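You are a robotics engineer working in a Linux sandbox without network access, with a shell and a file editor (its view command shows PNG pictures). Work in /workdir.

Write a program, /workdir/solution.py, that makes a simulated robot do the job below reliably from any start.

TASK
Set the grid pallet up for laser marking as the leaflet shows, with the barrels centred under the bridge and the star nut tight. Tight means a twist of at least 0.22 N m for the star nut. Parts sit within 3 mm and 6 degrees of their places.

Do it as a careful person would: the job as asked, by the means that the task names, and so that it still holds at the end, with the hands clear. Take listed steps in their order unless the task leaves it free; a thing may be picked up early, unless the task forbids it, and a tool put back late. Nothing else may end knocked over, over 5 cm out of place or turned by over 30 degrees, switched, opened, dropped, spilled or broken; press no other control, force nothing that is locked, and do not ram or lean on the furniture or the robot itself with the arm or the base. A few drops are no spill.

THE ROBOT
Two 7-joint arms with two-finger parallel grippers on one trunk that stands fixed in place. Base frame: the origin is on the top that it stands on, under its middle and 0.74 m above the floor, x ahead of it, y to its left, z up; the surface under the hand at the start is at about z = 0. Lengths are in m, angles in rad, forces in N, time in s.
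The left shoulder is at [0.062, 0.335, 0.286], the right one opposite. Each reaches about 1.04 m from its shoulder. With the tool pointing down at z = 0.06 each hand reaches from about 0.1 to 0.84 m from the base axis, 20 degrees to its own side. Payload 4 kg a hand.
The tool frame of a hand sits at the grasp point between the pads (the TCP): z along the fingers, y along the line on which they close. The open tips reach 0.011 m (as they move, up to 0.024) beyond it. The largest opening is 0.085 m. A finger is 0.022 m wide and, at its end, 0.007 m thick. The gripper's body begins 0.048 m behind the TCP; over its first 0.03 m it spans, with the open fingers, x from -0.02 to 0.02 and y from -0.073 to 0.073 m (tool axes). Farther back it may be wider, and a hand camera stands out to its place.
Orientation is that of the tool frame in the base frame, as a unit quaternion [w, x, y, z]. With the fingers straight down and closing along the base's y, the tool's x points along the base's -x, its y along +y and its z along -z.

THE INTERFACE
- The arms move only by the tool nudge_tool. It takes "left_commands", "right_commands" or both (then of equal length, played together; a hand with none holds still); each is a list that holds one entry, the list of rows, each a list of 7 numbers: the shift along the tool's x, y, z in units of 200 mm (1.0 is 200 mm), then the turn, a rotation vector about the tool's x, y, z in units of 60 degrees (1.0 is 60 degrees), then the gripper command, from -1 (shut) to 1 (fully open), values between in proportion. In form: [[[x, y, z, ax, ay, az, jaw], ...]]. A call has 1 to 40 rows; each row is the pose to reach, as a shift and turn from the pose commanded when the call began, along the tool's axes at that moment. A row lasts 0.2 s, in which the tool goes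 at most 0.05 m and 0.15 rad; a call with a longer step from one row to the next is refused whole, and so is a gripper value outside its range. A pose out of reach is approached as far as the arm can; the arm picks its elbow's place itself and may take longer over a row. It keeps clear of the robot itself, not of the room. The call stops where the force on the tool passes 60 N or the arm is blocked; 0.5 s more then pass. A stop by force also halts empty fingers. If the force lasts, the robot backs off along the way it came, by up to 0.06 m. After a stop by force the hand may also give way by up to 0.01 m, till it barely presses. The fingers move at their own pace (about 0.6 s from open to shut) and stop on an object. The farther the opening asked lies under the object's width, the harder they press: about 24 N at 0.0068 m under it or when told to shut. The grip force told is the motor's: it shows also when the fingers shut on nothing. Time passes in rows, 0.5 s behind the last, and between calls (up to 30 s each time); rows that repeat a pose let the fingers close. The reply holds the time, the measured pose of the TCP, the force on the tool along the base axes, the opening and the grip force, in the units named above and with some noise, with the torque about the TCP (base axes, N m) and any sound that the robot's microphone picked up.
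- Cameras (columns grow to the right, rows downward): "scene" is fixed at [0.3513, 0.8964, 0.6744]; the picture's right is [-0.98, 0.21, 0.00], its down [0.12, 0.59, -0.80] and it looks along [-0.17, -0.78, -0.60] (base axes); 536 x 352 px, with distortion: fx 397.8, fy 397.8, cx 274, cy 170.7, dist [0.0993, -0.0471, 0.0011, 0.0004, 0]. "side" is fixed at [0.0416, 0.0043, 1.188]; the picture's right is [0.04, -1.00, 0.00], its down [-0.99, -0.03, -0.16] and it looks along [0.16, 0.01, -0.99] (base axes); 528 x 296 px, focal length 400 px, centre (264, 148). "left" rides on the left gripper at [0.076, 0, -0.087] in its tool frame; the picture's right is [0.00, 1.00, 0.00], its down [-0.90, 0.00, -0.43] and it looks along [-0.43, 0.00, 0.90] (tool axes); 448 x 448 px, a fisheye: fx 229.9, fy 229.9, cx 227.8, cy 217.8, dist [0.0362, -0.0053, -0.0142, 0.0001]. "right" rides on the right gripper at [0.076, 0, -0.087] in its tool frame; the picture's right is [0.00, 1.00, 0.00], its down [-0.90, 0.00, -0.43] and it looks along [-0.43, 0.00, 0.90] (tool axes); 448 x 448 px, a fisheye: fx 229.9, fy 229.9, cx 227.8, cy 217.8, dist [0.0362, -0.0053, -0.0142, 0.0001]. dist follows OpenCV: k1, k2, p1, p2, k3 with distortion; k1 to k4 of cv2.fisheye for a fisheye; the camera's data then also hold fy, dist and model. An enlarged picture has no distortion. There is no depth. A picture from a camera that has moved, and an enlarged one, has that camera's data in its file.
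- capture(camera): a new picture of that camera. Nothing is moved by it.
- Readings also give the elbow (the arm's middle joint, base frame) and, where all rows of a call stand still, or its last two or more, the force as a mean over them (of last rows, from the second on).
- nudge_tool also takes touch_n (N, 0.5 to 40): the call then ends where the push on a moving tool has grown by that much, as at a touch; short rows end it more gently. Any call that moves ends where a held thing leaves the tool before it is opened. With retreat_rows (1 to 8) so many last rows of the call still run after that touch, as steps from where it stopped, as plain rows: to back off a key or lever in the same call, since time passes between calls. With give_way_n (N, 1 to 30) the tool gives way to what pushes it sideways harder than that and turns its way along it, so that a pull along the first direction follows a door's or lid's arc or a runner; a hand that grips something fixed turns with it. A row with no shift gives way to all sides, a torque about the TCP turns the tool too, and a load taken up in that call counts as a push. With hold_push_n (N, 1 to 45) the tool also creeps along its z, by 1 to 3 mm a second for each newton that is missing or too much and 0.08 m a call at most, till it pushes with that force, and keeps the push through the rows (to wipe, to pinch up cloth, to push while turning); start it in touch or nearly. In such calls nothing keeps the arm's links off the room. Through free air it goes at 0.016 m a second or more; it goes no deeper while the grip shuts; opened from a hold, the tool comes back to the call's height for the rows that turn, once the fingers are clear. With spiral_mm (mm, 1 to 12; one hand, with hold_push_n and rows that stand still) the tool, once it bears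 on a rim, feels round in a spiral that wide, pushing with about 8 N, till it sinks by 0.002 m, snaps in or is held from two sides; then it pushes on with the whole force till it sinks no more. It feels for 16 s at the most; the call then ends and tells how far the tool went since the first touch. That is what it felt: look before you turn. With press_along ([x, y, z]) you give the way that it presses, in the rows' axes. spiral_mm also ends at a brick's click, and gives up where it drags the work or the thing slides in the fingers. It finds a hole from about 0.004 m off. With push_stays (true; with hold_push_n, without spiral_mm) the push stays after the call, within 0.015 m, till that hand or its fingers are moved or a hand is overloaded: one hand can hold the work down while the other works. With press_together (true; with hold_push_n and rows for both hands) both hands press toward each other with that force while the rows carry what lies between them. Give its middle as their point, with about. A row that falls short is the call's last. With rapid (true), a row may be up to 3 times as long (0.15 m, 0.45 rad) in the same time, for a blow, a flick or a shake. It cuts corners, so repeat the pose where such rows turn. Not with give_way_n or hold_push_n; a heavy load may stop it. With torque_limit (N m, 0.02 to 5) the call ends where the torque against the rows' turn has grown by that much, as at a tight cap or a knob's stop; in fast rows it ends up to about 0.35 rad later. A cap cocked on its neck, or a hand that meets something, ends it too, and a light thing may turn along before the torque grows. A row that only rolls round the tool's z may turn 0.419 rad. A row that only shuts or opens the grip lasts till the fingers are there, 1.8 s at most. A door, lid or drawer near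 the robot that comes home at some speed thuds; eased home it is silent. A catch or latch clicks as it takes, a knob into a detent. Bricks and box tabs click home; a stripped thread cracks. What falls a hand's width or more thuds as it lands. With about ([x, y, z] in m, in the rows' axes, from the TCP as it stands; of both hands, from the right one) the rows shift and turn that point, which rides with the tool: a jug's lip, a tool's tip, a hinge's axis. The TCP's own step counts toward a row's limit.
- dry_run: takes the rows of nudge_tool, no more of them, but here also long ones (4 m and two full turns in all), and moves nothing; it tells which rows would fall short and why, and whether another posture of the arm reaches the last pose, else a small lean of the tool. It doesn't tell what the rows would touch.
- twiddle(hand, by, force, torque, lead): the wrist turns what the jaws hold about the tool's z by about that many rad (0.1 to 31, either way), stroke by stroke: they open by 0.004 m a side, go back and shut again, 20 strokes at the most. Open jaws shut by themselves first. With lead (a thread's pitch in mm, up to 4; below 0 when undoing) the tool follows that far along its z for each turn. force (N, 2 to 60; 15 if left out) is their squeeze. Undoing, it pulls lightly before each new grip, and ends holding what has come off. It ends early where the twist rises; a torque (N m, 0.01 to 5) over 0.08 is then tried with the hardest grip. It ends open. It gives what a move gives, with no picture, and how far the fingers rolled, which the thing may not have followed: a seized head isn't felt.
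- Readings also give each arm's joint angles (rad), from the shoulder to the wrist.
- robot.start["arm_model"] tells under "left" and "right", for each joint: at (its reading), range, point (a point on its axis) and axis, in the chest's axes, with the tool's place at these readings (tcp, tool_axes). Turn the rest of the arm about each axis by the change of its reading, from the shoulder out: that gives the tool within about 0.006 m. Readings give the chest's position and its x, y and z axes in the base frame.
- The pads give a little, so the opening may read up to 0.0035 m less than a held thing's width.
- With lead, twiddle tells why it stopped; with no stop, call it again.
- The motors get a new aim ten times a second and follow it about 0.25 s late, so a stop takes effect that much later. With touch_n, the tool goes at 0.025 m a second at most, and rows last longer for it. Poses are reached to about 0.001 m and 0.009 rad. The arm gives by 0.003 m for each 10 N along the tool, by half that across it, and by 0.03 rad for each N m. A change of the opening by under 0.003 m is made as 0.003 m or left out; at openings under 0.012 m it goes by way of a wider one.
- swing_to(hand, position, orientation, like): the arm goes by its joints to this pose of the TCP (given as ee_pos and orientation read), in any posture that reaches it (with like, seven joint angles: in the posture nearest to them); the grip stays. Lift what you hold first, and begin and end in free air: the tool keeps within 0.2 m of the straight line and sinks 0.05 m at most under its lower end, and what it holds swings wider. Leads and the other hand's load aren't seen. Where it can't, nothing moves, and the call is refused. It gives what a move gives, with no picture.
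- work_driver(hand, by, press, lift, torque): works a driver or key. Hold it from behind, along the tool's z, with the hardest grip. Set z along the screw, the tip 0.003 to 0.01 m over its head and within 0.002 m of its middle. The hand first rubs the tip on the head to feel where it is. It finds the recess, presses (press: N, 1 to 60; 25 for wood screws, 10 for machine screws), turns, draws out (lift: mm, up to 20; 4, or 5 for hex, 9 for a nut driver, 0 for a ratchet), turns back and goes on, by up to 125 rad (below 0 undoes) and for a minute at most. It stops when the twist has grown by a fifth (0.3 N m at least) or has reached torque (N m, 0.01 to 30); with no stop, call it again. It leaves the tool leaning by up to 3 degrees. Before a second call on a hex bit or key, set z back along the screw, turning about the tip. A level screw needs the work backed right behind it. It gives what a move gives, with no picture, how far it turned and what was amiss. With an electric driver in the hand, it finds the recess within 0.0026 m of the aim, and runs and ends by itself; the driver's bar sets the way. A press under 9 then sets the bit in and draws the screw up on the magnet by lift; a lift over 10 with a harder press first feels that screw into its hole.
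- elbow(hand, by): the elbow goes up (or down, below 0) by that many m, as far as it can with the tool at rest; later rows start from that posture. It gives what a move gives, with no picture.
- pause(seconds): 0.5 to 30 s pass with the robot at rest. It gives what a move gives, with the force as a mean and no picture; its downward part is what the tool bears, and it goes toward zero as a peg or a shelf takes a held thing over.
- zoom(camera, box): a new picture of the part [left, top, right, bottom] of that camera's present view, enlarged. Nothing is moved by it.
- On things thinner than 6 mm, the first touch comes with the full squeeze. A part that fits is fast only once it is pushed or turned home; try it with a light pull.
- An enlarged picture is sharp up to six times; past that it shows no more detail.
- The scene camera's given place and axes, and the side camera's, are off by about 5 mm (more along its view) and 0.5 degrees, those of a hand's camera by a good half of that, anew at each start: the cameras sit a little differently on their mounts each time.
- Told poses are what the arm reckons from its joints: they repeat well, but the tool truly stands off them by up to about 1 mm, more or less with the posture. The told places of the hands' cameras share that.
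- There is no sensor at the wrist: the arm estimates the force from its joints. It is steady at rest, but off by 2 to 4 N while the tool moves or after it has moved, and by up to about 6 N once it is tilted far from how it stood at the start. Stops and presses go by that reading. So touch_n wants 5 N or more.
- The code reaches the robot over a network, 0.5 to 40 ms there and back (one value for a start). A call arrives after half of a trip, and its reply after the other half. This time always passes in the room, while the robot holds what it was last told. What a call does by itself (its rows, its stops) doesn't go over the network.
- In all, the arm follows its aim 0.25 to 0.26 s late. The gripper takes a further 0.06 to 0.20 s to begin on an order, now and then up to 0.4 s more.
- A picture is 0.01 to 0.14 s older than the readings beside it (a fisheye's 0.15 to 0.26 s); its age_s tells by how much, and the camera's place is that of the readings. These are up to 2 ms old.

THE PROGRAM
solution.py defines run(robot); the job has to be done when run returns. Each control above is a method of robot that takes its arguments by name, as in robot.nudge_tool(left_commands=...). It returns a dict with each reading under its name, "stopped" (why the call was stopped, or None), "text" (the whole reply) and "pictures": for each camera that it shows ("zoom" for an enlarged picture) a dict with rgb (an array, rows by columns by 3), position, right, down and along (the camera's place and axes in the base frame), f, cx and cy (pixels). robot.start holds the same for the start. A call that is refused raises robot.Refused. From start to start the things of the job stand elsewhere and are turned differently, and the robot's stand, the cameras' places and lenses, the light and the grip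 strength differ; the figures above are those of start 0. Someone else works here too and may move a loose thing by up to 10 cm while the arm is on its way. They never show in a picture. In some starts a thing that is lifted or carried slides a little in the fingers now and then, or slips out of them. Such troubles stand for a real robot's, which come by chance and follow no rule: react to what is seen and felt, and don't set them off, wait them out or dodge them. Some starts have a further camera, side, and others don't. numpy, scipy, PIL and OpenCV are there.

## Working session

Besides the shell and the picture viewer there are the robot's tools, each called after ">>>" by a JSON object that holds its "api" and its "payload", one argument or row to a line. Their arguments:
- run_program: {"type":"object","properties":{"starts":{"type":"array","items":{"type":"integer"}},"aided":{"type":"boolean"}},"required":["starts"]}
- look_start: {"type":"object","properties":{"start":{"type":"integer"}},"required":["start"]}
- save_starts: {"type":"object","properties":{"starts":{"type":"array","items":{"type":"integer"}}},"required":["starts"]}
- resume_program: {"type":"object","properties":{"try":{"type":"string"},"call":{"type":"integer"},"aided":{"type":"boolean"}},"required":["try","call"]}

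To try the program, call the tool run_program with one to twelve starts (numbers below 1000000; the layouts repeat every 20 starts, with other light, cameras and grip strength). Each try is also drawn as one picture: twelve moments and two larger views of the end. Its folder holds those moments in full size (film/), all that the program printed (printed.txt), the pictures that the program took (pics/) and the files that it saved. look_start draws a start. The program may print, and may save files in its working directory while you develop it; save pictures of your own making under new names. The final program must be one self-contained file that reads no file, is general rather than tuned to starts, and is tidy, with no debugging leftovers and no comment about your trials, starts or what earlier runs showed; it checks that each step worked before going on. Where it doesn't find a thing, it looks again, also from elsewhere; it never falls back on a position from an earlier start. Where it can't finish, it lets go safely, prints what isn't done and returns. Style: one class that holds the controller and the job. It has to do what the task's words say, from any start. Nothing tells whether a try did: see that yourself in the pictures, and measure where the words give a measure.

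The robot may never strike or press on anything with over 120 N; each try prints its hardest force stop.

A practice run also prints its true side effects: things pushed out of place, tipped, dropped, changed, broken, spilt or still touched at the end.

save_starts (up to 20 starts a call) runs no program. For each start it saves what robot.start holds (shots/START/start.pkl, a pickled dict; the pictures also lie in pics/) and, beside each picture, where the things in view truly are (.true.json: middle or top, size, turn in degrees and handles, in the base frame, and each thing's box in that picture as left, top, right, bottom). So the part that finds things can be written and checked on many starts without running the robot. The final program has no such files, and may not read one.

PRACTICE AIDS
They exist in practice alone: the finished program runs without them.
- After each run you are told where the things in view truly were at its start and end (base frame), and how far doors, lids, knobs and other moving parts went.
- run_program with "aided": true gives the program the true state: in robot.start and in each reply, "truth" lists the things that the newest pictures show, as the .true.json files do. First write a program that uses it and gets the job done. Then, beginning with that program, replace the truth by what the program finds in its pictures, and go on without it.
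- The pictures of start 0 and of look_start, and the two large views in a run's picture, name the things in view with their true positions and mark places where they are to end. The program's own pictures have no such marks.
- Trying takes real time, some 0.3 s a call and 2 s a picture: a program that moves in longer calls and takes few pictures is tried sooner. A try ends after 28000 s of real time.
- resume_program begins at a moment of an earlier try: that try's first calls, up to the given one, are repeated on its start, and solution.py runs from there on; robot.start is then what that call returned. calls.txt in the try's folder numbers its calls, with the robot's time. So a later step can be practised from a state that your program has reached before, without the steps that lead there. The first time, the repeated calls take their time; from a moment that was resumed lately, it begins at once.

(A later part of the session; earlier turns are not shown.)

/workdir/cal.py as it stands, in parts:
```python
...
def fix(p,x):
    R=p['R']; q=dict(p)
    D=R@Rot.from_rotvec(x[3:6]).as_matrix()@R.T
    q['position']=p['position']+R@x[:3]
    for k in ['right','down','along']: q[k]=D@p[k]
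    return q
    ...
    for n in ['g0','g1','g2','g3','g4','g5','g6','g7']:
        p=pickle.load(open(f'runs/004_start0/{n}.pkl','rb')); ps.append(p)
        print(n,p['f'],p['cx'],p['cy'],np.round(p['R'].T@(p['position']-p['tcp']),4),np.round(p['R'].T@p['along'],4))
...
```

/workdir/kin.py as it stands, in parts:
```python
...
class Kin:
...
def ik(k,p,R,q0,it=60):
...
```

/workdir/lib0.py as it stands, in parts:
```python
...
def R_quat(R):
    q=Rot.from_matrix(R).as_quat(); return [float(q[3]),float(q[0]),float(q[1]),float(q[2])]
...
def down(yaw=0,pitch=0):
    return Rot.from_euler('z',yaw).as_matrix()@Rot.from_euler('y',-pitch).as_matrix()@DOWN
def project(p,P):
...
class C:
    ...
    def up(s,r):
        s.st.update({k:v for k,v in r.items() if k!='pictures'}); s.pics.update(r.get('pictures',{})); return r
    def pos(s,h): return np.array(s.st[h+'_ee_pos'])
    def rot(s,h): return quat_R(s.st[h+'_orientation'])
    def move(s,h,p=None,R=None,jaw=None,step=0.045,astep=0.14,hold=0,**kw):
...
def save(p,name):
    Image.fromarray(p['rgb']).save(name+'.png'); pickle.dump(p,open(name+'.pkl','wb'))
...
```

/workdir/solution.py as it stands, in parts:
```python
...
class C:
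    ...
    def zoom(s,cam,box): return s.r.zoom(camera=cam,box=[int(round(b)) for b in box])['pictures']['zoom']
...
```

View /workdir/m.png

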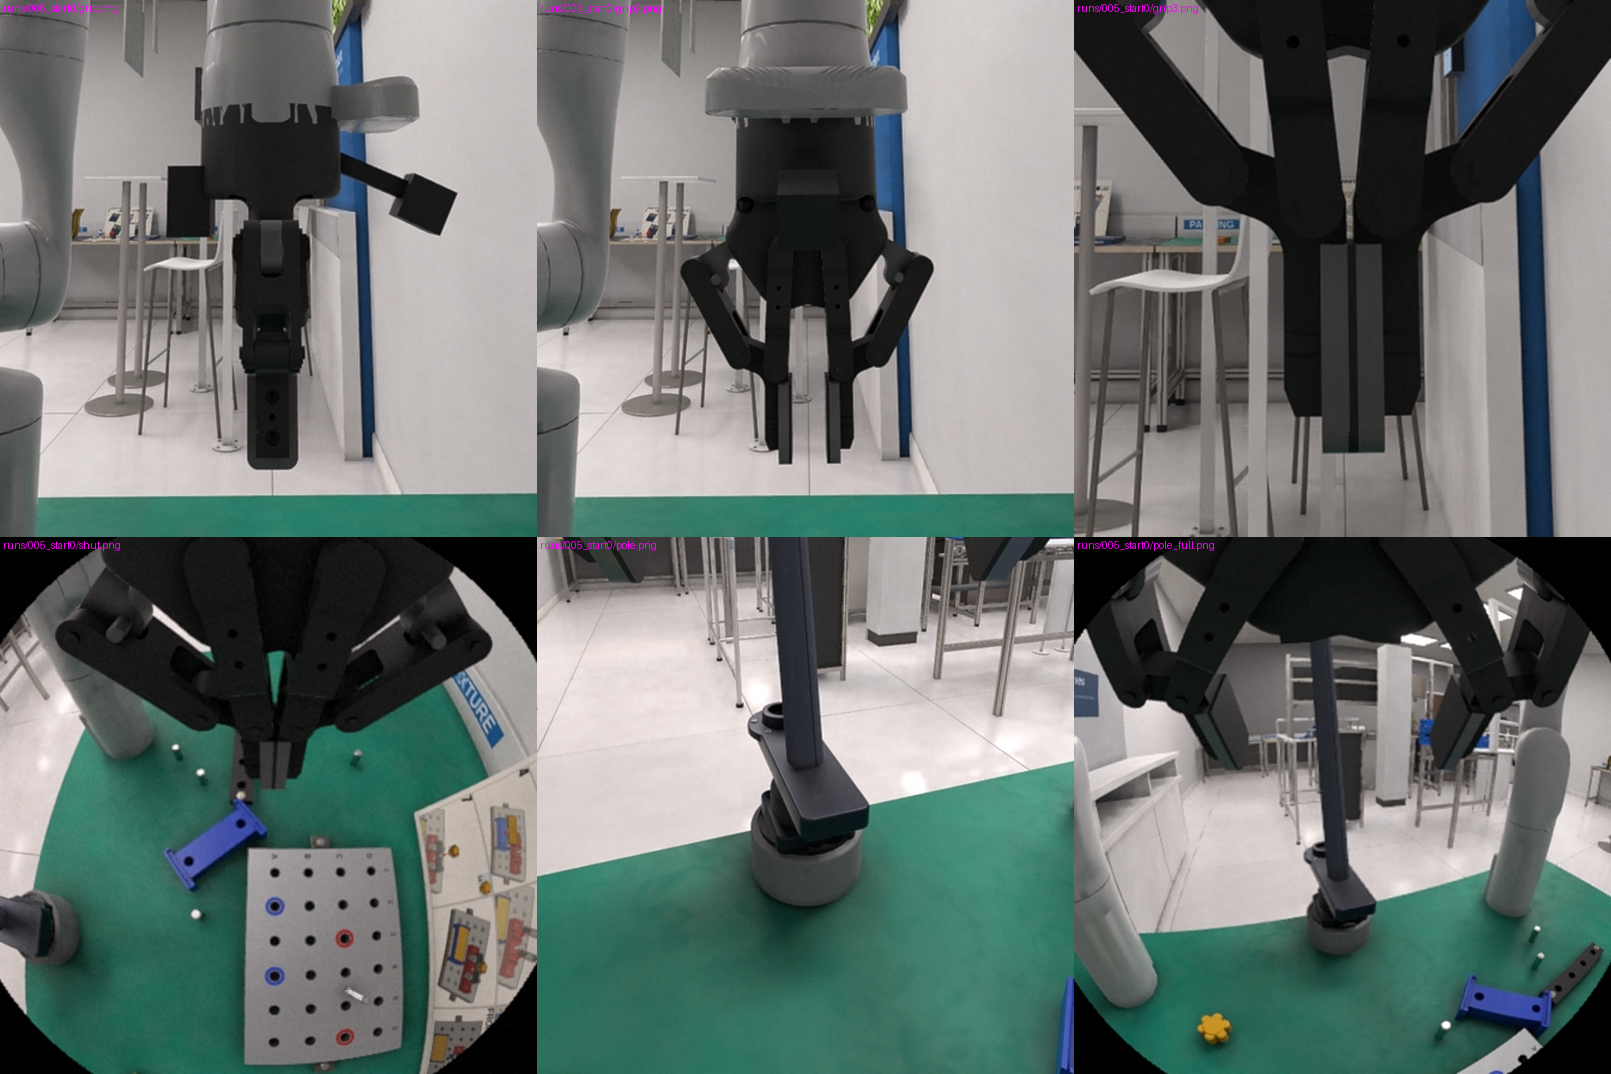

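```bash
cd /workdir; cat > ortho.py <<'E'
from cal import *
def ortho(p,o,u,v,ur,vr,s,tick=10,gain=1):
    us=np.arange(ur[0],ur[1],1/s); vs=np.arange(vr[1],vr[0],-1/s)
    P=np.array(o)+us[None,:,None]*np.array(u)*1e-3+vs[:,None,None]*np.array(v)*1e-3
    uv=project(p,P).astype(np.float32)
    im=cv2.remap(p['rgb'],uv[...,0],uv[...,1],cv2.INTER_CUBIC)
    if gain!=1: im=(255*(im/255.)**gain).astype(np.uint8)
    ov=im.copy()
    for a in range(int(np.ceil(ur[0]/tick))*tick,int(ur[1]),tick):
        x=int(round((a-ur[0])*s)); cv2.line(ov,(x,0),(x,len(vs)),(255,255,0),1); cv2.putText(im,str(a),(x+1,9),0,0.33,(255,0,255))
    for a in range(int(np.ceil(vr[0]/tick))*tick,int(vr[1]),tick):
        y=int(round((vr[1]-a)*s)); cv2.line(ov,(0,y),(len(us),y),(255,255,0),1); cv2.putText(im,str(a),(0,y-1),0,0.33,(255,0,255))
    return cv2.addWeighted(im,0.75,ov,0.25,0)
def tile(ims,cols,out='m.png'):
    rows=[ims[i:i+cols] for i in range(0,len(ims),cols)]
    W=max(sum(i.shape[1] for i in r) for r in rows); H=sum(max(i.shape[0] for i in r) for r in rows)
    M=np.zeros((H,W,3),np.uint8); y=0
    for r in rows:
        x=0
        for i in r: M[y:y+i.shape[0],x:x+i.shape[1]]=i; x+=i.shape[1]
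        y+=max(i.shape[0] for i in r)
    Image.fromarray(M).save(out)
def L(n,r='004_start0',cal=True):
    p=pickle.load(open(f'runs/{r}/{n}.pkl','rb'))
    return fix(p,np.array([9e-4,4.26e-3,-2.8e-3,2e-4,-6.8e-3,1.2e-3])) if cal else p
E
python3 - <<'E'
from ortho import *
a=ortho(L('grip','005_start0',0),[0.3,0.1,0.25],[1,0,0],[0,0,1],(-70,110),(-30,200),2.6,gain=0.6)
b=ortho(L('grip2','005_start0',0),[0.3,0.1,0.25],[1,0,0],[0,0,1],(-80,80),(-30,200),2.6,gain=0.6)
c=ortho(L('grip3','005_start0',0),[0.3,0.089,0.25],[1,0,0],[0,0,1],(-40,40),(-30,50),6,gain=0.5)
tile([a,b,c],3,'m1.png')
t=np.radians(-146); u=np.array([np.cos(t),np.sin(t),0]); v=np.array([-u[1],u[0],0]); Z=np.array([0,0,1])
v1=ortho(L('v1'),[0.378,0.402,0.02],u,v,(-80,80),(-25,25),5,gain=0.6)
v2=ortho(L('v2'),np.array([0.378,0.402,0.0])-v*0.02,u,Z,(-80,80),(-5,45),5,gain=0.5)
t=np.radians(-140); u=np.array([np.cos(t),np.sin(t),0]); v=np.array([-u[1],u[0],0])
n1=ortho(L('n0'),[0.236,0.137,0.02],u,v,(-80,80),(-36,36),5,gain=0.8)
n2=ortho(L('n1'),[0.236,0.137,0.02],u,v,(-80,80),(-36,36),5,gain=0.8)
t=np.radians(-16); u=np.array([np.cos(t),np.sin(t),0]); v=np.array([-u[1],u[0],0])
b1=ortho(L('b0',cal=0),[0.457,-0.39,0.019],u,v,(-55,55),(-20,20),7,gain=0.5)
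b2=ortho(L('b1',cal=0),np.array([0.457,-0.39,0.0])-v*0.01,u,Z,(-55,55),(-10,30),7,gain=0.4)
tile([v1,v2,n1,n2,b1,b2],2)
E
```

```text
(no output)
```

View /workdir/m1.png

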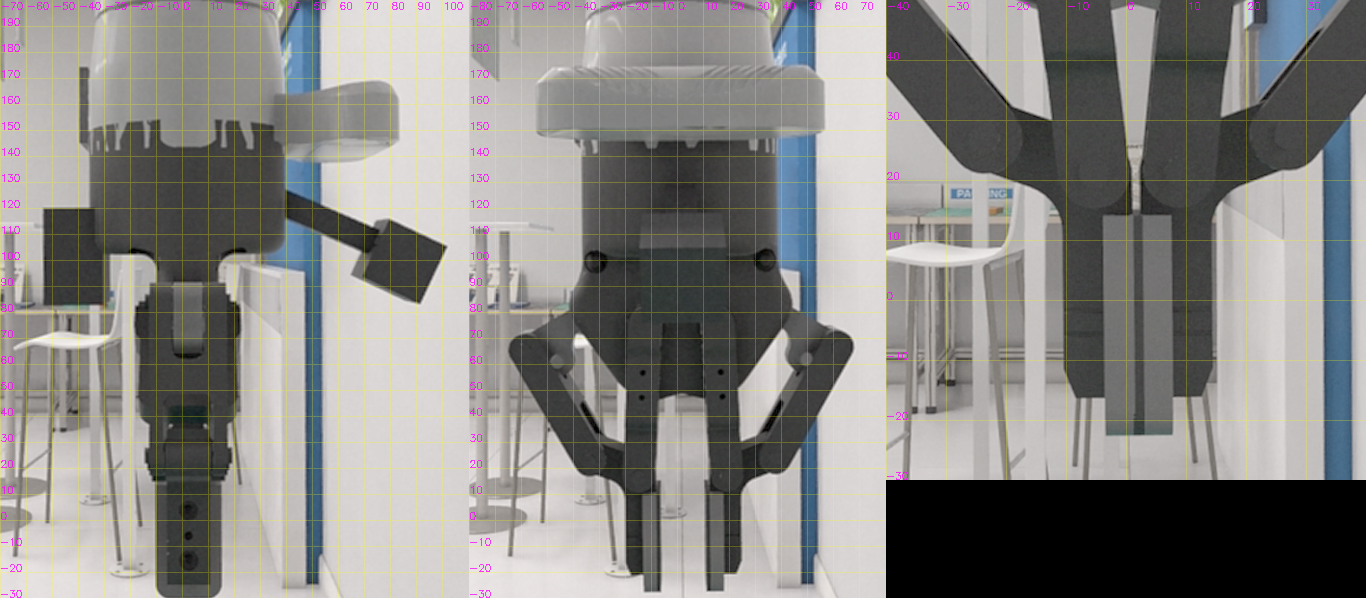

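View /workdir/m.png

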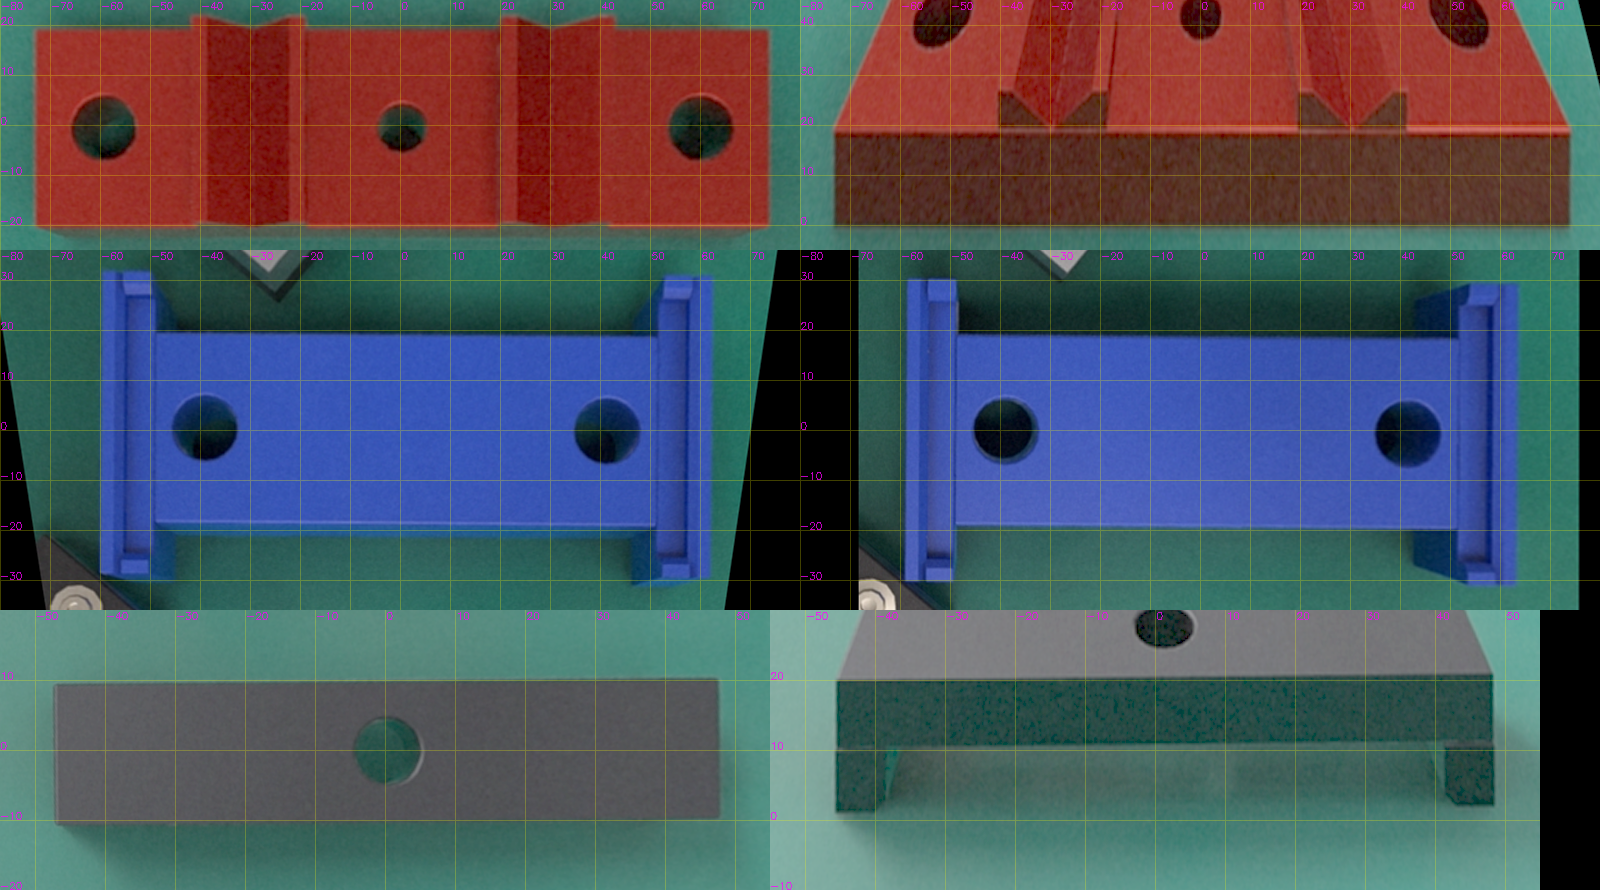

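```bash
cd /workdir; python3 - <<'E'
from ortho import *
X,Y,Z=np.eye(3)
c=np.array([0.3689,-0.0003,0.019])
a=ortho(L('stud'),c+[0.0198,-0.0401,0],Y,Z,(-15,15),(-5,85),5.5)
b=ortho(L('hole'),c+[0.02,0.02,0],X,Y,(-14,14),(-14,14),14,tick=2,gain=0.7)
d=ortho(L('g2'),c,X,Y,(-110,110),(-160,160),1.6,tick=20)
e=ortho(L('pin1'),[0.436,0.275,0.029],X,Y,(-10,10),(-10,10),16,tick=2)
f=ortho(L('s1',cal=0),[0.146,-0.192,0.025],X,Y,(-25,25),(-25,25),8,tick=5)
u=np.array([-np.sin(3.0),np.cos(3.0),0])
g=ortho(L('s0',cal=0),np.array([0.146,-0.192,0.0])+0.013*np.array([0.99,-0.14,0]),u,Z,(-25,25),(-8,42),8,tick=5,gain=0.7)
h=ortho(L('r0',cal=0),[0.29,-0.373,0.018],X,Y,(-45,45),(-50,60),4)
i=ortho(L('r1',cal=0),[0.325,-0.373,0.0],Y,Z,(-50,50),(-10,40),4)
tile([a,b,d,e,f,g,h,i],4,'m.png')
ims=[]
for n in (0,2,8,11,14,3):
    s=pickle.load(open(f'shots/{n}/start.pkl','rb'))
    ims.append(np.maximum(*[ortho(s['pictures'][k],[0,0,0],-Y,X,(-850,850),(-200,900),0.3,tick=100)*np.array([1,1,1],np.uint8) for k in (('scene','scene') if n else ('side','side'))]))
tile(ims,3,'m1.png')
E
```

```text
(no output)
```

View /workdir/m.png

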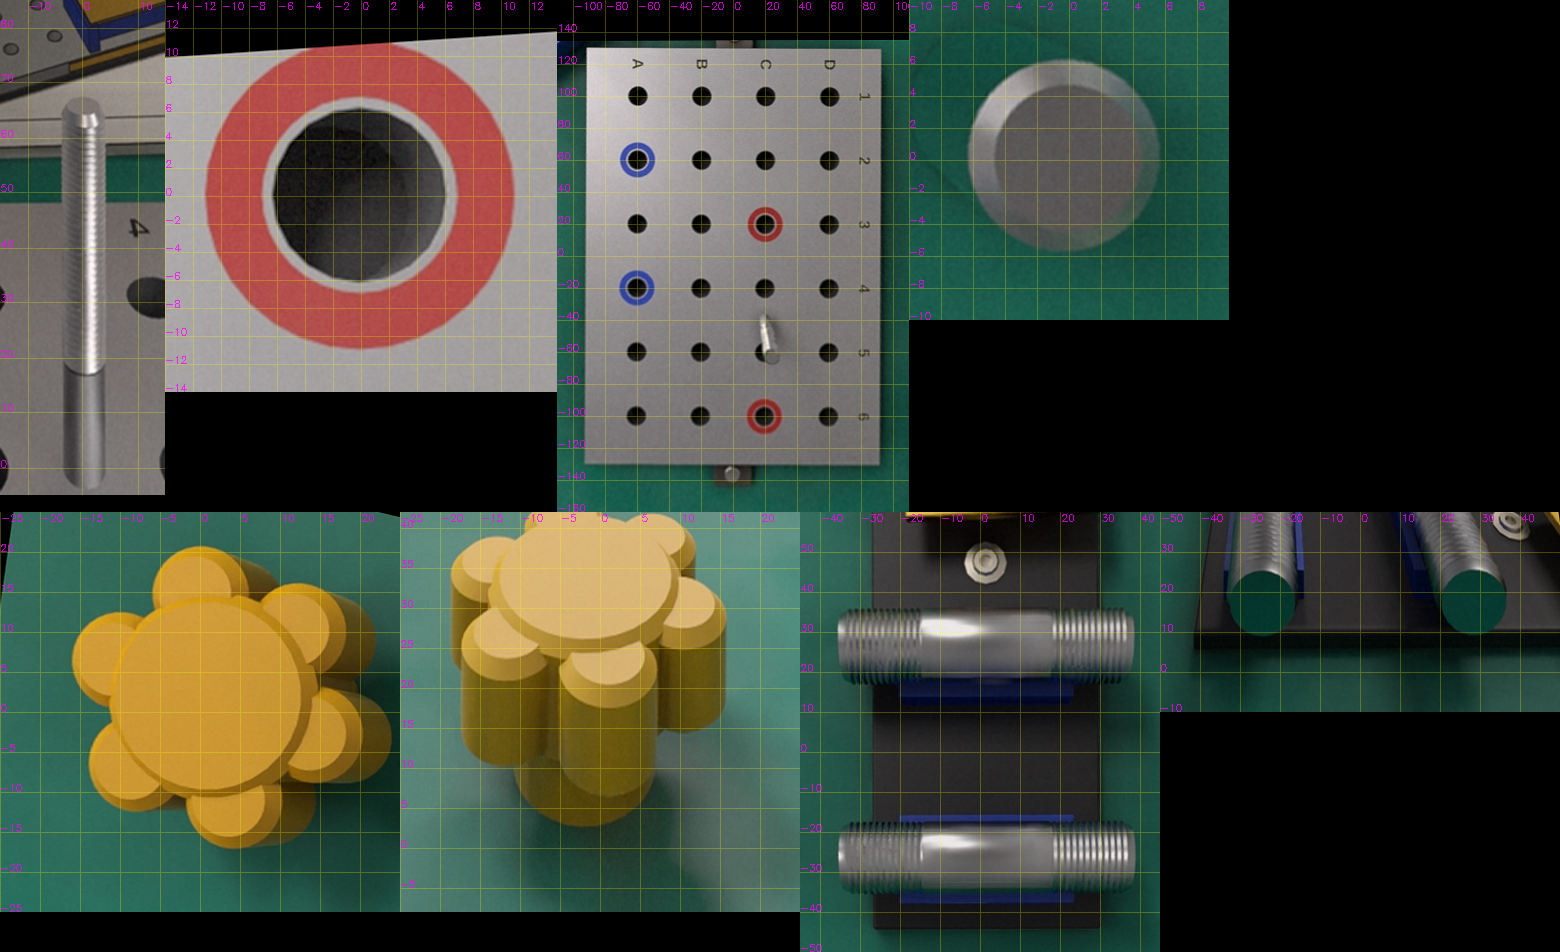

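View /workdir/m1.png

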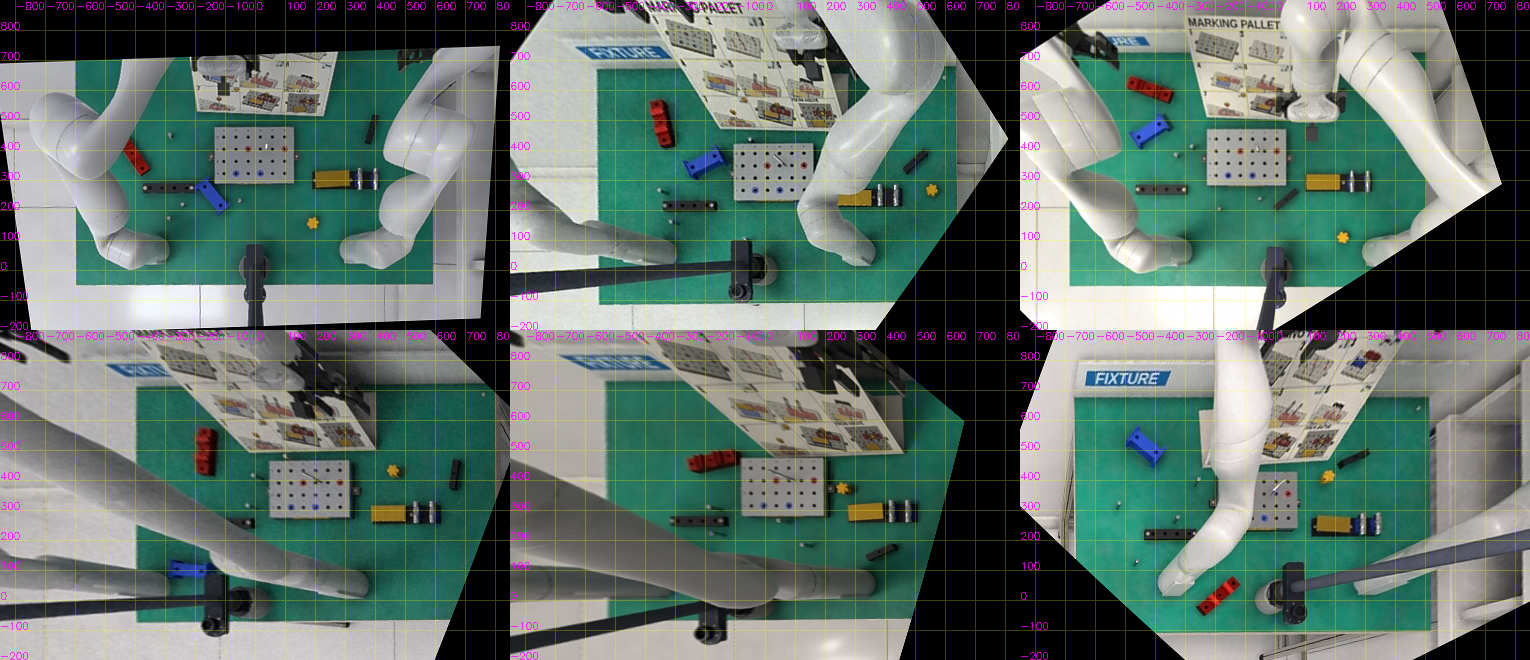

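```bash
cd /workdir; python3 - <<'E'
from ortho import *
X,Y,Z=np.eye(3)
ims=[]
for n,k,y in ((1,'side',0),(4,'side',0),(5,'scene',0),(0,'scene',0.33)):
    s=pickle.load(open(f'shots/{n}/start.pkl','rb'))
    ims.append(ortho(s['pictures'][k],[0,y,0],X,Z,(-400,250),(-20,1000),0.55,tick=50))
tile(ims,4,'m1.png')
E
(cat lib0.py; sed '/^if __name__/,/^def ik/{/^def ik/!d}' kin.py) > solution.py; cat >> solution.py <<'E'
import re
def run(robot):
    c=C(robot)
    K={h:Kin(robot.start['arm_model'][h],np.array(robot.start['chest position'])) for h in ('left','right')}
    def swing(h,p,R):
        p=np.array(p); sg=1 if h=='left' else -1
        az=np.arctan2(p[1]-0.33*sg,p[0]-0.06)
        q,e=ik(K[h],p,R,[-az*sg,0.4,0,1.6,0,1.1,0])
        try: r=c.up(robot.swing_to(hand=h,position=list(map(float,p)),orientation=R_quat(R),like=list(map(float,q))))
        except robot.Refused as x: print('refused',x)
    def dry(h,ps,Rs,tag=''):
        p0,R0=c.pos(h),c.rot(h)
        rows=[[float(x) for x in [*(R0.T@(np.array(p)-p0)/0.2),*(Rot.from_matrix(R0.T@R).as_rotvec()/(np.pi/3)),c.jaw[h]]] for p,R in zip(ps,Rs)]
        r=robot.dry_run(**{h+'_commands':[rows]})
        m=re.search(r'\(row (\d+): (.*?);',r['text'])
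        print(tag,(np.round(ps[int(m[1])-1],3),m[2]) if m else r['text'][:100])
    swing('left',[0.05,0.7,0.35],down(-np.pi/2))
    swing('right',[0.3,0.15,0.15],down(np.pi))
    c.move('right',jaw=-0.4,hold=3)
    B=np.array([0.06,0.33,0])
    for az in (-0.9,-0.3):
      u=np.array([np.cos(az),np.sin(az),0])
      for yr in (0,np.pi/2):
        for tilt in (0,0.3,0.6,-0.3,-0.6):
          if (yr==0)!=(tilt<=0) and tilt!=0 or (yr and tilt): continue
          R=down(az+np.pi+yr,-tilt)
          ps=[B+u*r+[0,0,0.04] for r in np.arange(0.2,0.04,-0.005)]
          dry('right',ps,[R]*len(ps),f'az {az} yr {yr} tilt {tilt} z {R[:,2].round(2)} x {R[:,0].round(2)}')
    swing('right',[0.3,0.0,0.15],down(np.pi))
    for z in (0.03,0.15):
      for yaw in (np.pi,np.pi*1.5):
        ps=[np.array([x,0,z]) for x in np.arange(0.2,0.02,-0.005)]
        dry('right',ps,[down(yaw)]*len(ps),f'pole z {z} yaw {yaw}')
    for y in (0.1,0.18):
        ps=[np.array([x,y,0.03]) for x in np.arange(0.2,-0.05,-0.01)]
        dry('right',ps,[down(np.pi)]*len(ps),f'past pole {y}')
    swing('right',[0.4,-0.33,0.15],down(np.pi))
    for tilt in (0,0.3,0.6,0.9):
      for yr in (0,1.5):
        R=Rot.from_euler('y',tilt).as_matrix()@down(np.pi+yr)
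        ps=[np.array([x,-0.33,0.04]) for x in np.arange(0.36,0.07,-0.01)]
        dry('right',ps,[R]*len(ps),f'own {tilt} {yr}')
E
```

```text
(no output)
```

>>> {"api": "run_program", "payload": {
  "starts": [0]
}}

```text
start 0: the program ran to its end; ended at 20 s after 27 calls; force stops 0; side effects: none; picture: runs/006_start0/film.png
truly, at the start (base frame, m): locating pin middle [0.221, 0.047, 0.015], turned -160.0 degrees; locating pin middle [0.436, 0.275, 0.015], turned 73.0 degrees; locating pin middle [0.163, 0.281, 0.015], turned 158.0 degrees; locating pin middle [0.208, 0.235, 0.015], turned 168.0 degrees; sensor barrel middle [0.29, -0.347, 0.018], turned -90.0 degrees; sensor barrel middle [0.29, -0.399, 0.018], turned -90.0 degrees; plate nest middle [0.236, 0.137, 0.013], turned -140.0 degrees; vee block middle [0.378, 0.402, 0.014], turned -146.0 degrees; blank tag middle [0.293, -0.259, 0.016], turned -87.0 degrees; clamp bridge middle [0.457, -0.39, 0.01], turned -16.0 degrees; star nut middle [0.146, -0.192, 0.013], turned 39.0 degrees; leaflet middle [0.608, -0.025, 0.133], turned -92.0 degrees
truly, at the end (base frame, m): locating pin middle [0.221, 0.047, 0.015], turned -160.0 degrees; locating pin middle [0.436, 0.275, 0.015], turned 73.0 degrees; locating pin middle [0.163, 0.281, 0.015], turned 158.0 degrees; locating pin middle [0.208, 0.235, 0.015], turned 168.0 degrees; sensor barrel middle [0.29, -0.347, 0.018], turned -90.0 degrees; sensor barrel middle [0.29, -0.399, 0.018], turned -90.0 degrees; plate nest middle [0.236, 0.137, 0.013], turned -140.0 degrees; vee block middle [0.378, 0.402, 0.014], turned -146.0 degrees; blank tag middle [0.293, -0.259, 0.016], turned -87.0 degrees; clamp bridge middle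 [0.457, -0.39, 0.01], turned -16.0 degrees; star nut middle [0.146, -0.192, 0.013], turned 39.0 degrees; leaflet middle [0.608, -0.025, 0.133], turned -92.0 degrees
az -0.9 yr 0 tilt 0 z [ 0.  0. -1.] x [ 0.62 -0.78  0.  ] (array([0.125, 0.248, 0.04 ]), "the arm would meet the robot's body")
az -0.9 yr 0 tilt -0.3 z [-0.18  0.23 -0.96] x [ 0.59 -0.75 -0.3 ] (array([0.107, 0.271, 0.04 ]), "the arm would meet the robot's body")
az -0.9 yr 0 tilt -0.6 z [-0.35  0.44 -0.83] x [ 0.51 -0.65 -0.56] (array([0.104, 0.275, 0.04 ]), "the arm would meet the robot's body")
az -0.9 yr 1.5707963267948966 tilt 0 z [ 0.  0. -1.] x [0.78 0.62 0.  ] (array([0.131, 0.24 , 0.04 ]), "the arm would meet the robot's body")
az -0.3 yr 0 tilt 0 z [ 0.  0. -1.] x [ 0.96 -0.3   0.  ] (array([0.16 , 0.299, 0.04 ]), 'the arm would meet the other arm')
az -0.3 yr 0 tilt -0.3 z [-0.28  0.09 -0.96] x [ 0.91 -0.28 -0.3 ] (array([0.136, 0.306, 0.04 ]), "the arm would meet the robot's body")
az -0.3 yr 0 tilt -0.6 z [-0.54  0.17 -0.83] x [ 0.79 -0.24 -0.56] (array([0.127, 0.309, 0.04 ]), "the arm would meet the robot's body")
az -0.3 yr 1.5707963267948966 tilt 0 z [ 0.  0. -1.] x [0.3  0.96 0.  ] (array([0.175, 0.295, 0.04 ]), "the arm would meet the robot's body")
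pole z 0.03 yaw 3.141592653589793 (array([0.065, 0.   , 0.03 ]), "the arm would meet the robot's body")
pole z 0.03 yaw 4.71238898038469 (array([0.09, 0.  , 0.03]), "the arm would meet the robot's body")
pole z 0.15 yaw 3.141592653589793 (array([0.035, 0.   , 0.15 ]), "the arm would meet the robot's body")
pole z 0.15 yaw 4.71238898038469 (array([0.05, 0.  , 0.15]), "the arm would meet the robot's body")
past pole 0.1 every row is in reach
past pole 0.18 every row is in reach
own 0 0 (array([ 0.29, -0.33,  0.04]), 'joint 4 at its end (1 is at the shoulder)')
own 0 1.5 (array([ 0.28, -0.33,  0.04]), 'joint 4 at its end (1 is at the shoulder)')
own 0.3 0 (array([ 0.2 , -0.33,  0.04]), 'joint 4 at its end (1 is at the shoulder)')
own 0.3 1.5 (array([ 0.19, -0.33,  0.04]), 'joint 4 at its end (1 is at the shoulder)')
own 0.6 0 (array([ 0.13, -0.33,  0.04]), "the arm would meet the robot's body")
own 0.6 1.5 (array([ 0.14, -0.33,  0.04]), "the arm would meet the robot's body")
own 0.9 0 (array([ 0.14, -0.33,  0.04]), "the arm would meet the robot's body")
own 0.9 1.5 (array([ 0.14, -0.33,  0.04]), "the arm would meet the robot's body")
```

View /workdir/m1.png

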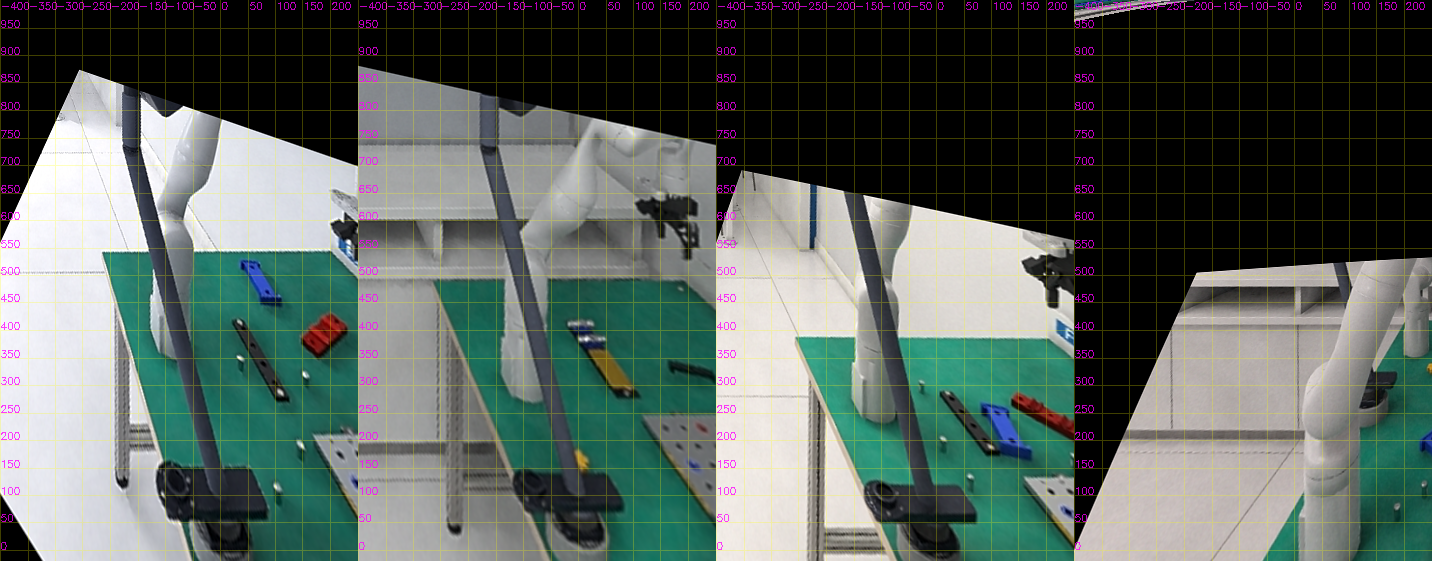

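```bash
mkdir -p /workdir/src; cd /workdir; cat > src/a_head.py <<'E'
"""Set the grid pallet up for laser marking, in the order of the leaflet.

Four pins go into the ringed holes, the vee block onto the red pins and the nest onto the blue
ones, the tag into the nest, the barrels into the vees, the bridge onto the stud, and the star nut
is screwed down on it.

The hand cameras are calibrated on the pallet's hole grid. Each part is found by its shape, measured
again in the fingers just above its place, set down by touch and looked at afterwards.
Lengths are in m and angles in rad; a pose is a 4 x 4 matrix.
"""
import itertools
from types import SimpleNamespace

import cv2
import numpy as np
from scipy import ndimage
from scipy.optimize import least_squares
from scipy.spatial.transform import Rotation

MM = 0.001
HANDS = ("left", "right")
SIDE = {"left": 1, "right": -1}
OTHER = {"left": "right", "right": "left"}


# ------------------------------------------------------------------------------------ geometry

def shift(x=0.0, y=0.0, z=0.0):
    pose = np.eye(4)
    pose[:3, 3] = x, y, z
    return pose


def turn(axis, angle):
    i, j = {"x": (1, 2), "y": (2, 0), "z": (0, 1)}[axis]
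    pose = np.eye(4)
    pose[i, i] = pose[j, j] = np.cos(angle)
    pose[j, i], pose[i, j] = np.sin(angle), -np.sin(angle)
    return pose


def twist(step):
    """Pose of a shift and a rotation vector; several steps give several poses."""
    step = np.asarray(step, float)
    pose = np.broadcast_to(np.eye(4), step.shape[:-1] + (4, 4)).copy()
    pose[..., :3, :3] = Rotation.from_rotvec(step[..., 3:]).as_matrix()
    pose[..., :3, 3] = step[..., :3]
    return pose


def step_between(start, end):
    """Shift and rotation vector from one pose to another, in the axes of the first."""
    pose = np.linalg.inv(start) @ end
    return np.r_[pose[:3, 3], Rotation.from_matrix(pose[:3, :3]).as_rotvec()]


def apply(pose, points):
    return np.asarray(points, float) @ pose[:3, :3].T + pose[:3, 3]


def heading(pose):
    return np.arctan2(pose[1, 0], pose[0, 0])


def apart(a, b):
    """Distance of two poses as seen from above."""
    return np.hypot(*(a[:2, 3] - b[:2, 3]))


def hand_pose(point, yaw, lean=0.0):
    """Fingers down at a point, the camera on the side `yaw`; `lean` lowers the camera's side."""
    return shift(*point) @ turn("z", yaw) @ turn("y", lean) @ turn("x", np.pi)


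def tip_reach(width):
    """How far the finger tips stand beyond the TCP at this opening."""
    return 0.024 - 0.057 + np.sqrt(0.057 ** 2 - (width / 2 - 0.0058) ** 2)


def box_distance(points, boxes):
    """Distance of each point to each box (pose, half sizes, rounding); below 0 inside."""
    poses = np.array([box[0] for box in boxes])
    local = np.einsum("pbi,bij->pbj", points[:, None] - poses[:, :3, 3], poses[:, :3, :3])
    beyond = np.abs(local) - np.array([box[1] for box in boxes])
    return (np.linalg.norm(np.maximum(beyond, 0), axis=2) + np.minimum(beyond.max(axis=2), 0)
            - np.array([box[2] for box in boxes]))


def rod(start, end, radius):
    """A capsule as a box for box_distance."""
    start, end = np.array(start, float), np.array(end, float)
    pose = shift(*(start + end) / 2)
    pose[:3, :3] = Rotation.align_vectors([end - start], [[0, 0, 1]])[0].as_matrix()
    return pose, (0, 0, np.linalg.norm(end - start) / 2), radius


def hand_balls(width):
    """Balls (x, y, z, radius) in the tool frame that fill the gripper, its camera and the wrist."""
    tip, half = tip_reach(width), width / 2
    finger = [(x, half + 0.003, tip - 0.003, 0.003) for x in (-0.008, 0, 0.008)]
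    finger += [(x, half + 0.0065, tip - z, 0.0065)
               for x in (-0.005, 0.005) for z in (0.013, 0.023, 0.033)]
    finger += [(x, half + 0.016, tip - 0.052, 0.012) for x in (-0.005, 0.005)]
    finger += [(0, 0.034 + half / 2, -0.047, 0.018), (0, 0.052, -0.067, 0.021),
               (0.06, 0.03, -0.153, 0.025)]
    middle = [(0, 0, -0.072, 0.024), (-0.045, 0, -0.1, 0.022), (0.08, 0, -0.1, 0.021)]
    middle += [(0, 0, -z, 0.042) for z in (0.12, 0.16, 0.2, 0.25)]
    return np.vstack([finger, np.array(finger) * (1, -1, 1, 1), middle])

E
cat > dev1.py <<'E'
import pickle,time
from PIL import Image
class J:
    def __init__(s,robot):
        s.robot=robot; s.state=dict(robot.start); s.opening={h:0.085 for h in HANDS}
        m=robot.start['arm_model']['left']; P=np.array(m['point'])
        s.L=[np.linalg.norm(P[3]-P[1]),np.linalg.norm(P[5]-P[3]),np.linalg.norm(m['tcp']-P[5])]
        s.S={h:np.r_[robot.start['arm_model'][h]['point'][0][:2],0]+robot.start['chest position'] for h in HANDS}
    def call(s,name,**kw):
        r=getattr(s.robot,name)(**kw); s.state.update(r); return r
    def tool(s,h):
        w,x,y,z=s.state[h+'_orientation']; T=shift(*s.state[h+'_ee_pos']); T[:3,:3]=Rotation.from_quat([x,y,z,w]).as_matrix(); return T
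    def posture(s,h,T):
        a,b,c=s.L; d=T[:3,3]-c*T[:3,2]-s.S[h]
        bend=np.arccos(np.clip((d@d-a*a-b*b)/(2*a*b),-1,1)); az=np.arctan2(d[1],d[0])
        lift=np.arctan2(np.hypot(d[0],d[1]),d[2])-np.arctan2(b*np.sin(bend),a+b*np.cos(bend))
        M=(turn('y',-lift-bend)@turn('z',-az)@T@turn('z',np.pi))[:3,:3]
        return np.array([az,lift,bend,np.arctan2(M[1,2],M[0,2]),np.arccos(M[2,2]),np.arctan2(M[2,1],-M[2,0])])
    def frames(s,h,q):
        E=shift(*s.S[h])@turn('z',q[0])@turn('y',q[1])@shift(z=s.L[0]); W=E@turn('y',q[2])@shift(z=s.L[1])
        return E,W,W@turn('z',q[3])@turn('y',q[4])@turn('z',q[5]+np.pi)@shift(z=s.L[2])
    def swing(s,h,T):
        q=s.posture(h,T); g=SIDE[h]; x,y,z,w=Rotation.from_matrix(T[:3,:3]).as_quat()
        s.call('swing_to',hand=h,position=T[:3,3].tolist(),orientation=[w,x,y,z],like=[-g*q[0],q[1],0,q[2],g*q[3],q[4],g*q[5]])
    def rows(s,h,poses):
        T=s.tool(h); return [[*(step_between(T,P)/np.repeat([0.2,np.pi/3],3)).tolist(),s.opening[h]/0.0425-1] for P in poses]
    def go(s,h,T):
        q0,q1=s.posture(h,s.tool(h)),s.posture(h,T)
        u=np.linspace(0,1,60); P=[s.frames(h,q0+(q1-q0)*t)[2] for t in u]
        d=np.array([step_between(a,b) for a,b in zip(P,P[1:])]); c=np.r_[0,np.cumsum(np.maximum(np.linalg.norm(d[:,:3],axis=1)/0.04,np.linalg.norm(d[:,3:],axis=1)/0.13))]
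        n=int(np.ceil(c[-1])); P=[s.frames(h,q0+(q1-q0)*t)[2] for t in np.interp(np.arange(1,n+1)/n*c[-1],c,u)]
        for i in range(0,n,20):
            r=s.call('nudge_tool',**{h+'_commands':[s.rows(h,P[i:i+20])]})
        e1=step_between(T,s.tool(h))
        s.call('pause',seconds=0.5); e2=step_between(T,s.tool(h))
        print(h,s.state['clock'],r['stopped'],q1.round(2),s.state[h+'_joint angles'],'elbow off',np.linalg.norm(s.frames(h,q1)[0][:3,3]-s.state[h+'_elbow']).round(3),(e1*1e3).round(1),(e2*1e3).round(1))
def run(robot):
    s=J(robot); out=[]
    def shot(h,name,zooms=()):
        p=dict(robot.capture(camera=h)['pictures'][h]); p.update(hand=h,tool=s.tool(h),name=name); out.append(p)
        for b in zooms:
            p=dict(robot.zoom(camera=h,box=b)['pictures']['zoom']); p.update(hand=h,tool=s.tool(h),name=name+'z'); out.append(p)
    def sv(h,az,r=0.3,z=0.3):
        az*=SIDE[h]; return hand_pose(s.S[h]*[1,1,0]+[r*np.cos(az),r*np.sin(az),z],az)
    for h in HANDS:
        s.swing(h,sv(h,0)); s.call('pause',seconds=0.5); shot(h,'s0')
    for h in HANDS:
        s.go(h,sv(h,1.1)); shot(h,'s1')
    for h in HANDS:
        s.go(h,sv(h,-1.2)); shot(h,'s2')
        s.go(h,sv(h,-0.6,0.42)); shot(h,'s3')
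        s.go(h,sv(h,1.1))
    pickle.dump(dict(pics=out,truth=robot.start.get('truth')),open('sv.pkl','wb'))
E
cat src/a_head.py dev1.py > solution.py
```

```text
(no output)
```

>>> {"api": "run_program", "payload": {
  "starts": [3],
  "aided": true
}}

```text
start 3: the program ran to its end; ended at 53 s after 28 calls; force stops 0; side effects: none; picture: runs/007_start3/film.png
truly, at the start (base frame, m): locating pin middle [0.383, 0.249, 0.015], turned -160.0 degrees; locating pin middle [0.119, 0.452, 0.015], turned -119.0 degrees; locating pin middle [0.307, 0.509, 0.015], turned -27.0 degrees; locating pin middle [0.259, 0.319, 0.015], turned 68.0 degrees; sensor barrel middle [0.24, -0.297, 0.018], turned -90.0 degrees; sensor barrel middle [0.24, -0.349, 0.018], turned -90.0 degrees; plate nest middle [0.501, 0.417, 0.013], turned 51.0 degrees; vee block middle [0.009, 0.179, 0.014], turned 130.0 degrees; blank tag middle [0.243, -0.203, 0.016], turned -93.0 degrees; clamp bridge middle [0.463, -0.279, 0.01], turned -66.0 degrees; star nut middle [0.397, -0.184, 0.013], turned -143.0 degrees; leaflet middle [0.547, 0.018, 0.133], turned -87.0 degrees
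truly, at the end (base frame, m): locating pin middle [0.383, 0.249, 0.015], turned -160.0 degrees; locating pin middle [0.119, 0.452, 0.015], turned -119.0 degrees; locating pin middle [0.307, 0.509, 0.015], turned -27.0 degrees; locating pin middle [0.259, 0.319, 0.015], turned 68.0 degrees; sensor barrel middle [0.24, -0.297, 0.018], turned -90.0 degrees; sensor barrel middle [0.24, -0.349, 0.018], turned -90.0 degrees; plate nest middle [0.501, 0.417, 0.013], turned 51.0 degrees; vee block middle [0.009, 0.179, 0.014], turned 130.0 degrees; blank tag middle [0.243, -0.203, 0.016], turned -93.0 degrees; clamp bridge middle [0.463, -0.279, 0.01], turned -66.0 degrees; star nut middle [0.397, -0.184, 0.013], turned -143.0 degrees
left 21.0 None [ 1.1   0.    1.88 -0.    1.26  0.  ] [-0.342, -0.019, 0.759, 1.902, 0.012, 1.257, -0.005] elbow off 0.008 [ 0.2  0.5  0.8 -1.7 -1.  -2.8] [ 0.   0.4  0.9 -2.4 -3.8 -2.8]
right 25.1 None [-1.1   0.    1.88 -0.    1.26 -0.  ] [-0.461, -0.019, 0.637, 1.902, 0.016, 1.257, -0.009] elbow off 0.008 [-0.9 -0.1  0.2 -2.7 -0.7  0. ] [-0.9 -0.1  0.3 -3.8 -2.4  0. ]
left 30.2 None [-1.2   0.    1.88 -0.    1.26 -0.  ] [0.771, 0.012, -0.429, 1.874, 0.007, 1.253, -0.002] elbow off 0.007 [-0.3  0.8  0.3  5.6  1.   3.8] [-0.4  0.6  0.3  1.1  1.7  1. ]
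left 33.9 None [-0.6   0.28  1.55 -0.    1.31 -0.  ] [0.524, 0.283, -0.099, 1.55, 0.028, 1.312, -0.028] elbow off 0.014 [-0.9  1.3 -0.4 -1.9  0.6 -1.4] [-0.8  1.4  0.  -1.9  0.6 -1.4]
left 38.8 None [ 1.1   0.    1.88 -0.    1.26  0.  ] [-0.449, -0.026, 0.646, 1.899, 0.017, 1.257, -0.01] elbow off 0.01 [ 0.1 -0.  -2.1  0.3  7.2 -1.1] [ 0.1 -0.  -2.   3.   6.5 -0. ]
right 44.0 None [ 1.2   0.    1.88 -0.    1.26  0.  ] [0.668, 0.016, -0.522, 1.868, 0.007, 1.255, 0.002] elbow off 0.008 [ 0.8  1.2 -1.1 -2.3  3.3  1.8] [ 0.9  1.6 -1.2  1.   5.6  6.2]
right 47.6 None [ 0.6   0.28  1.55 -0.    1.31  0.  ] [0.356, 0.3, -0.332, 1.545, 0.101, 1.314, -0.096] elbow off 0.036 [-0.8 -1.5 -0.2 -2.5  1.3 -3. ] [-0.8 -1.4  0.  -1.9 -0.6 -3. ]
right 53.1 None [-1.1   0.    1.88 -0.    1.26 -0.  ] [-0.641, -0.01, 0.457, 1.892, 0.007, 1.258, -0.007] elbow off 0.006 [ 1.  -1.2 -0.5 -2.7 -0.7  2.8] [ 0.9 -1.1 -0.6 -2.7 -0.7  2.8]
```

```bash
cd /workdir; R=$(ls -d runs/*|tail -1); python3 - <<E
from ortho import *
X,Y,Z=np.eye(3)
d=pickle.load(open('$R/sv.pkl','rb'))
ims=[ortho(p,[0,0,0.02],-Y,X,(-750,750),(-120,750),0.36,tick=100) for p in d['pics']]
tile(ims,3)
E
```

```text
(no output)
```

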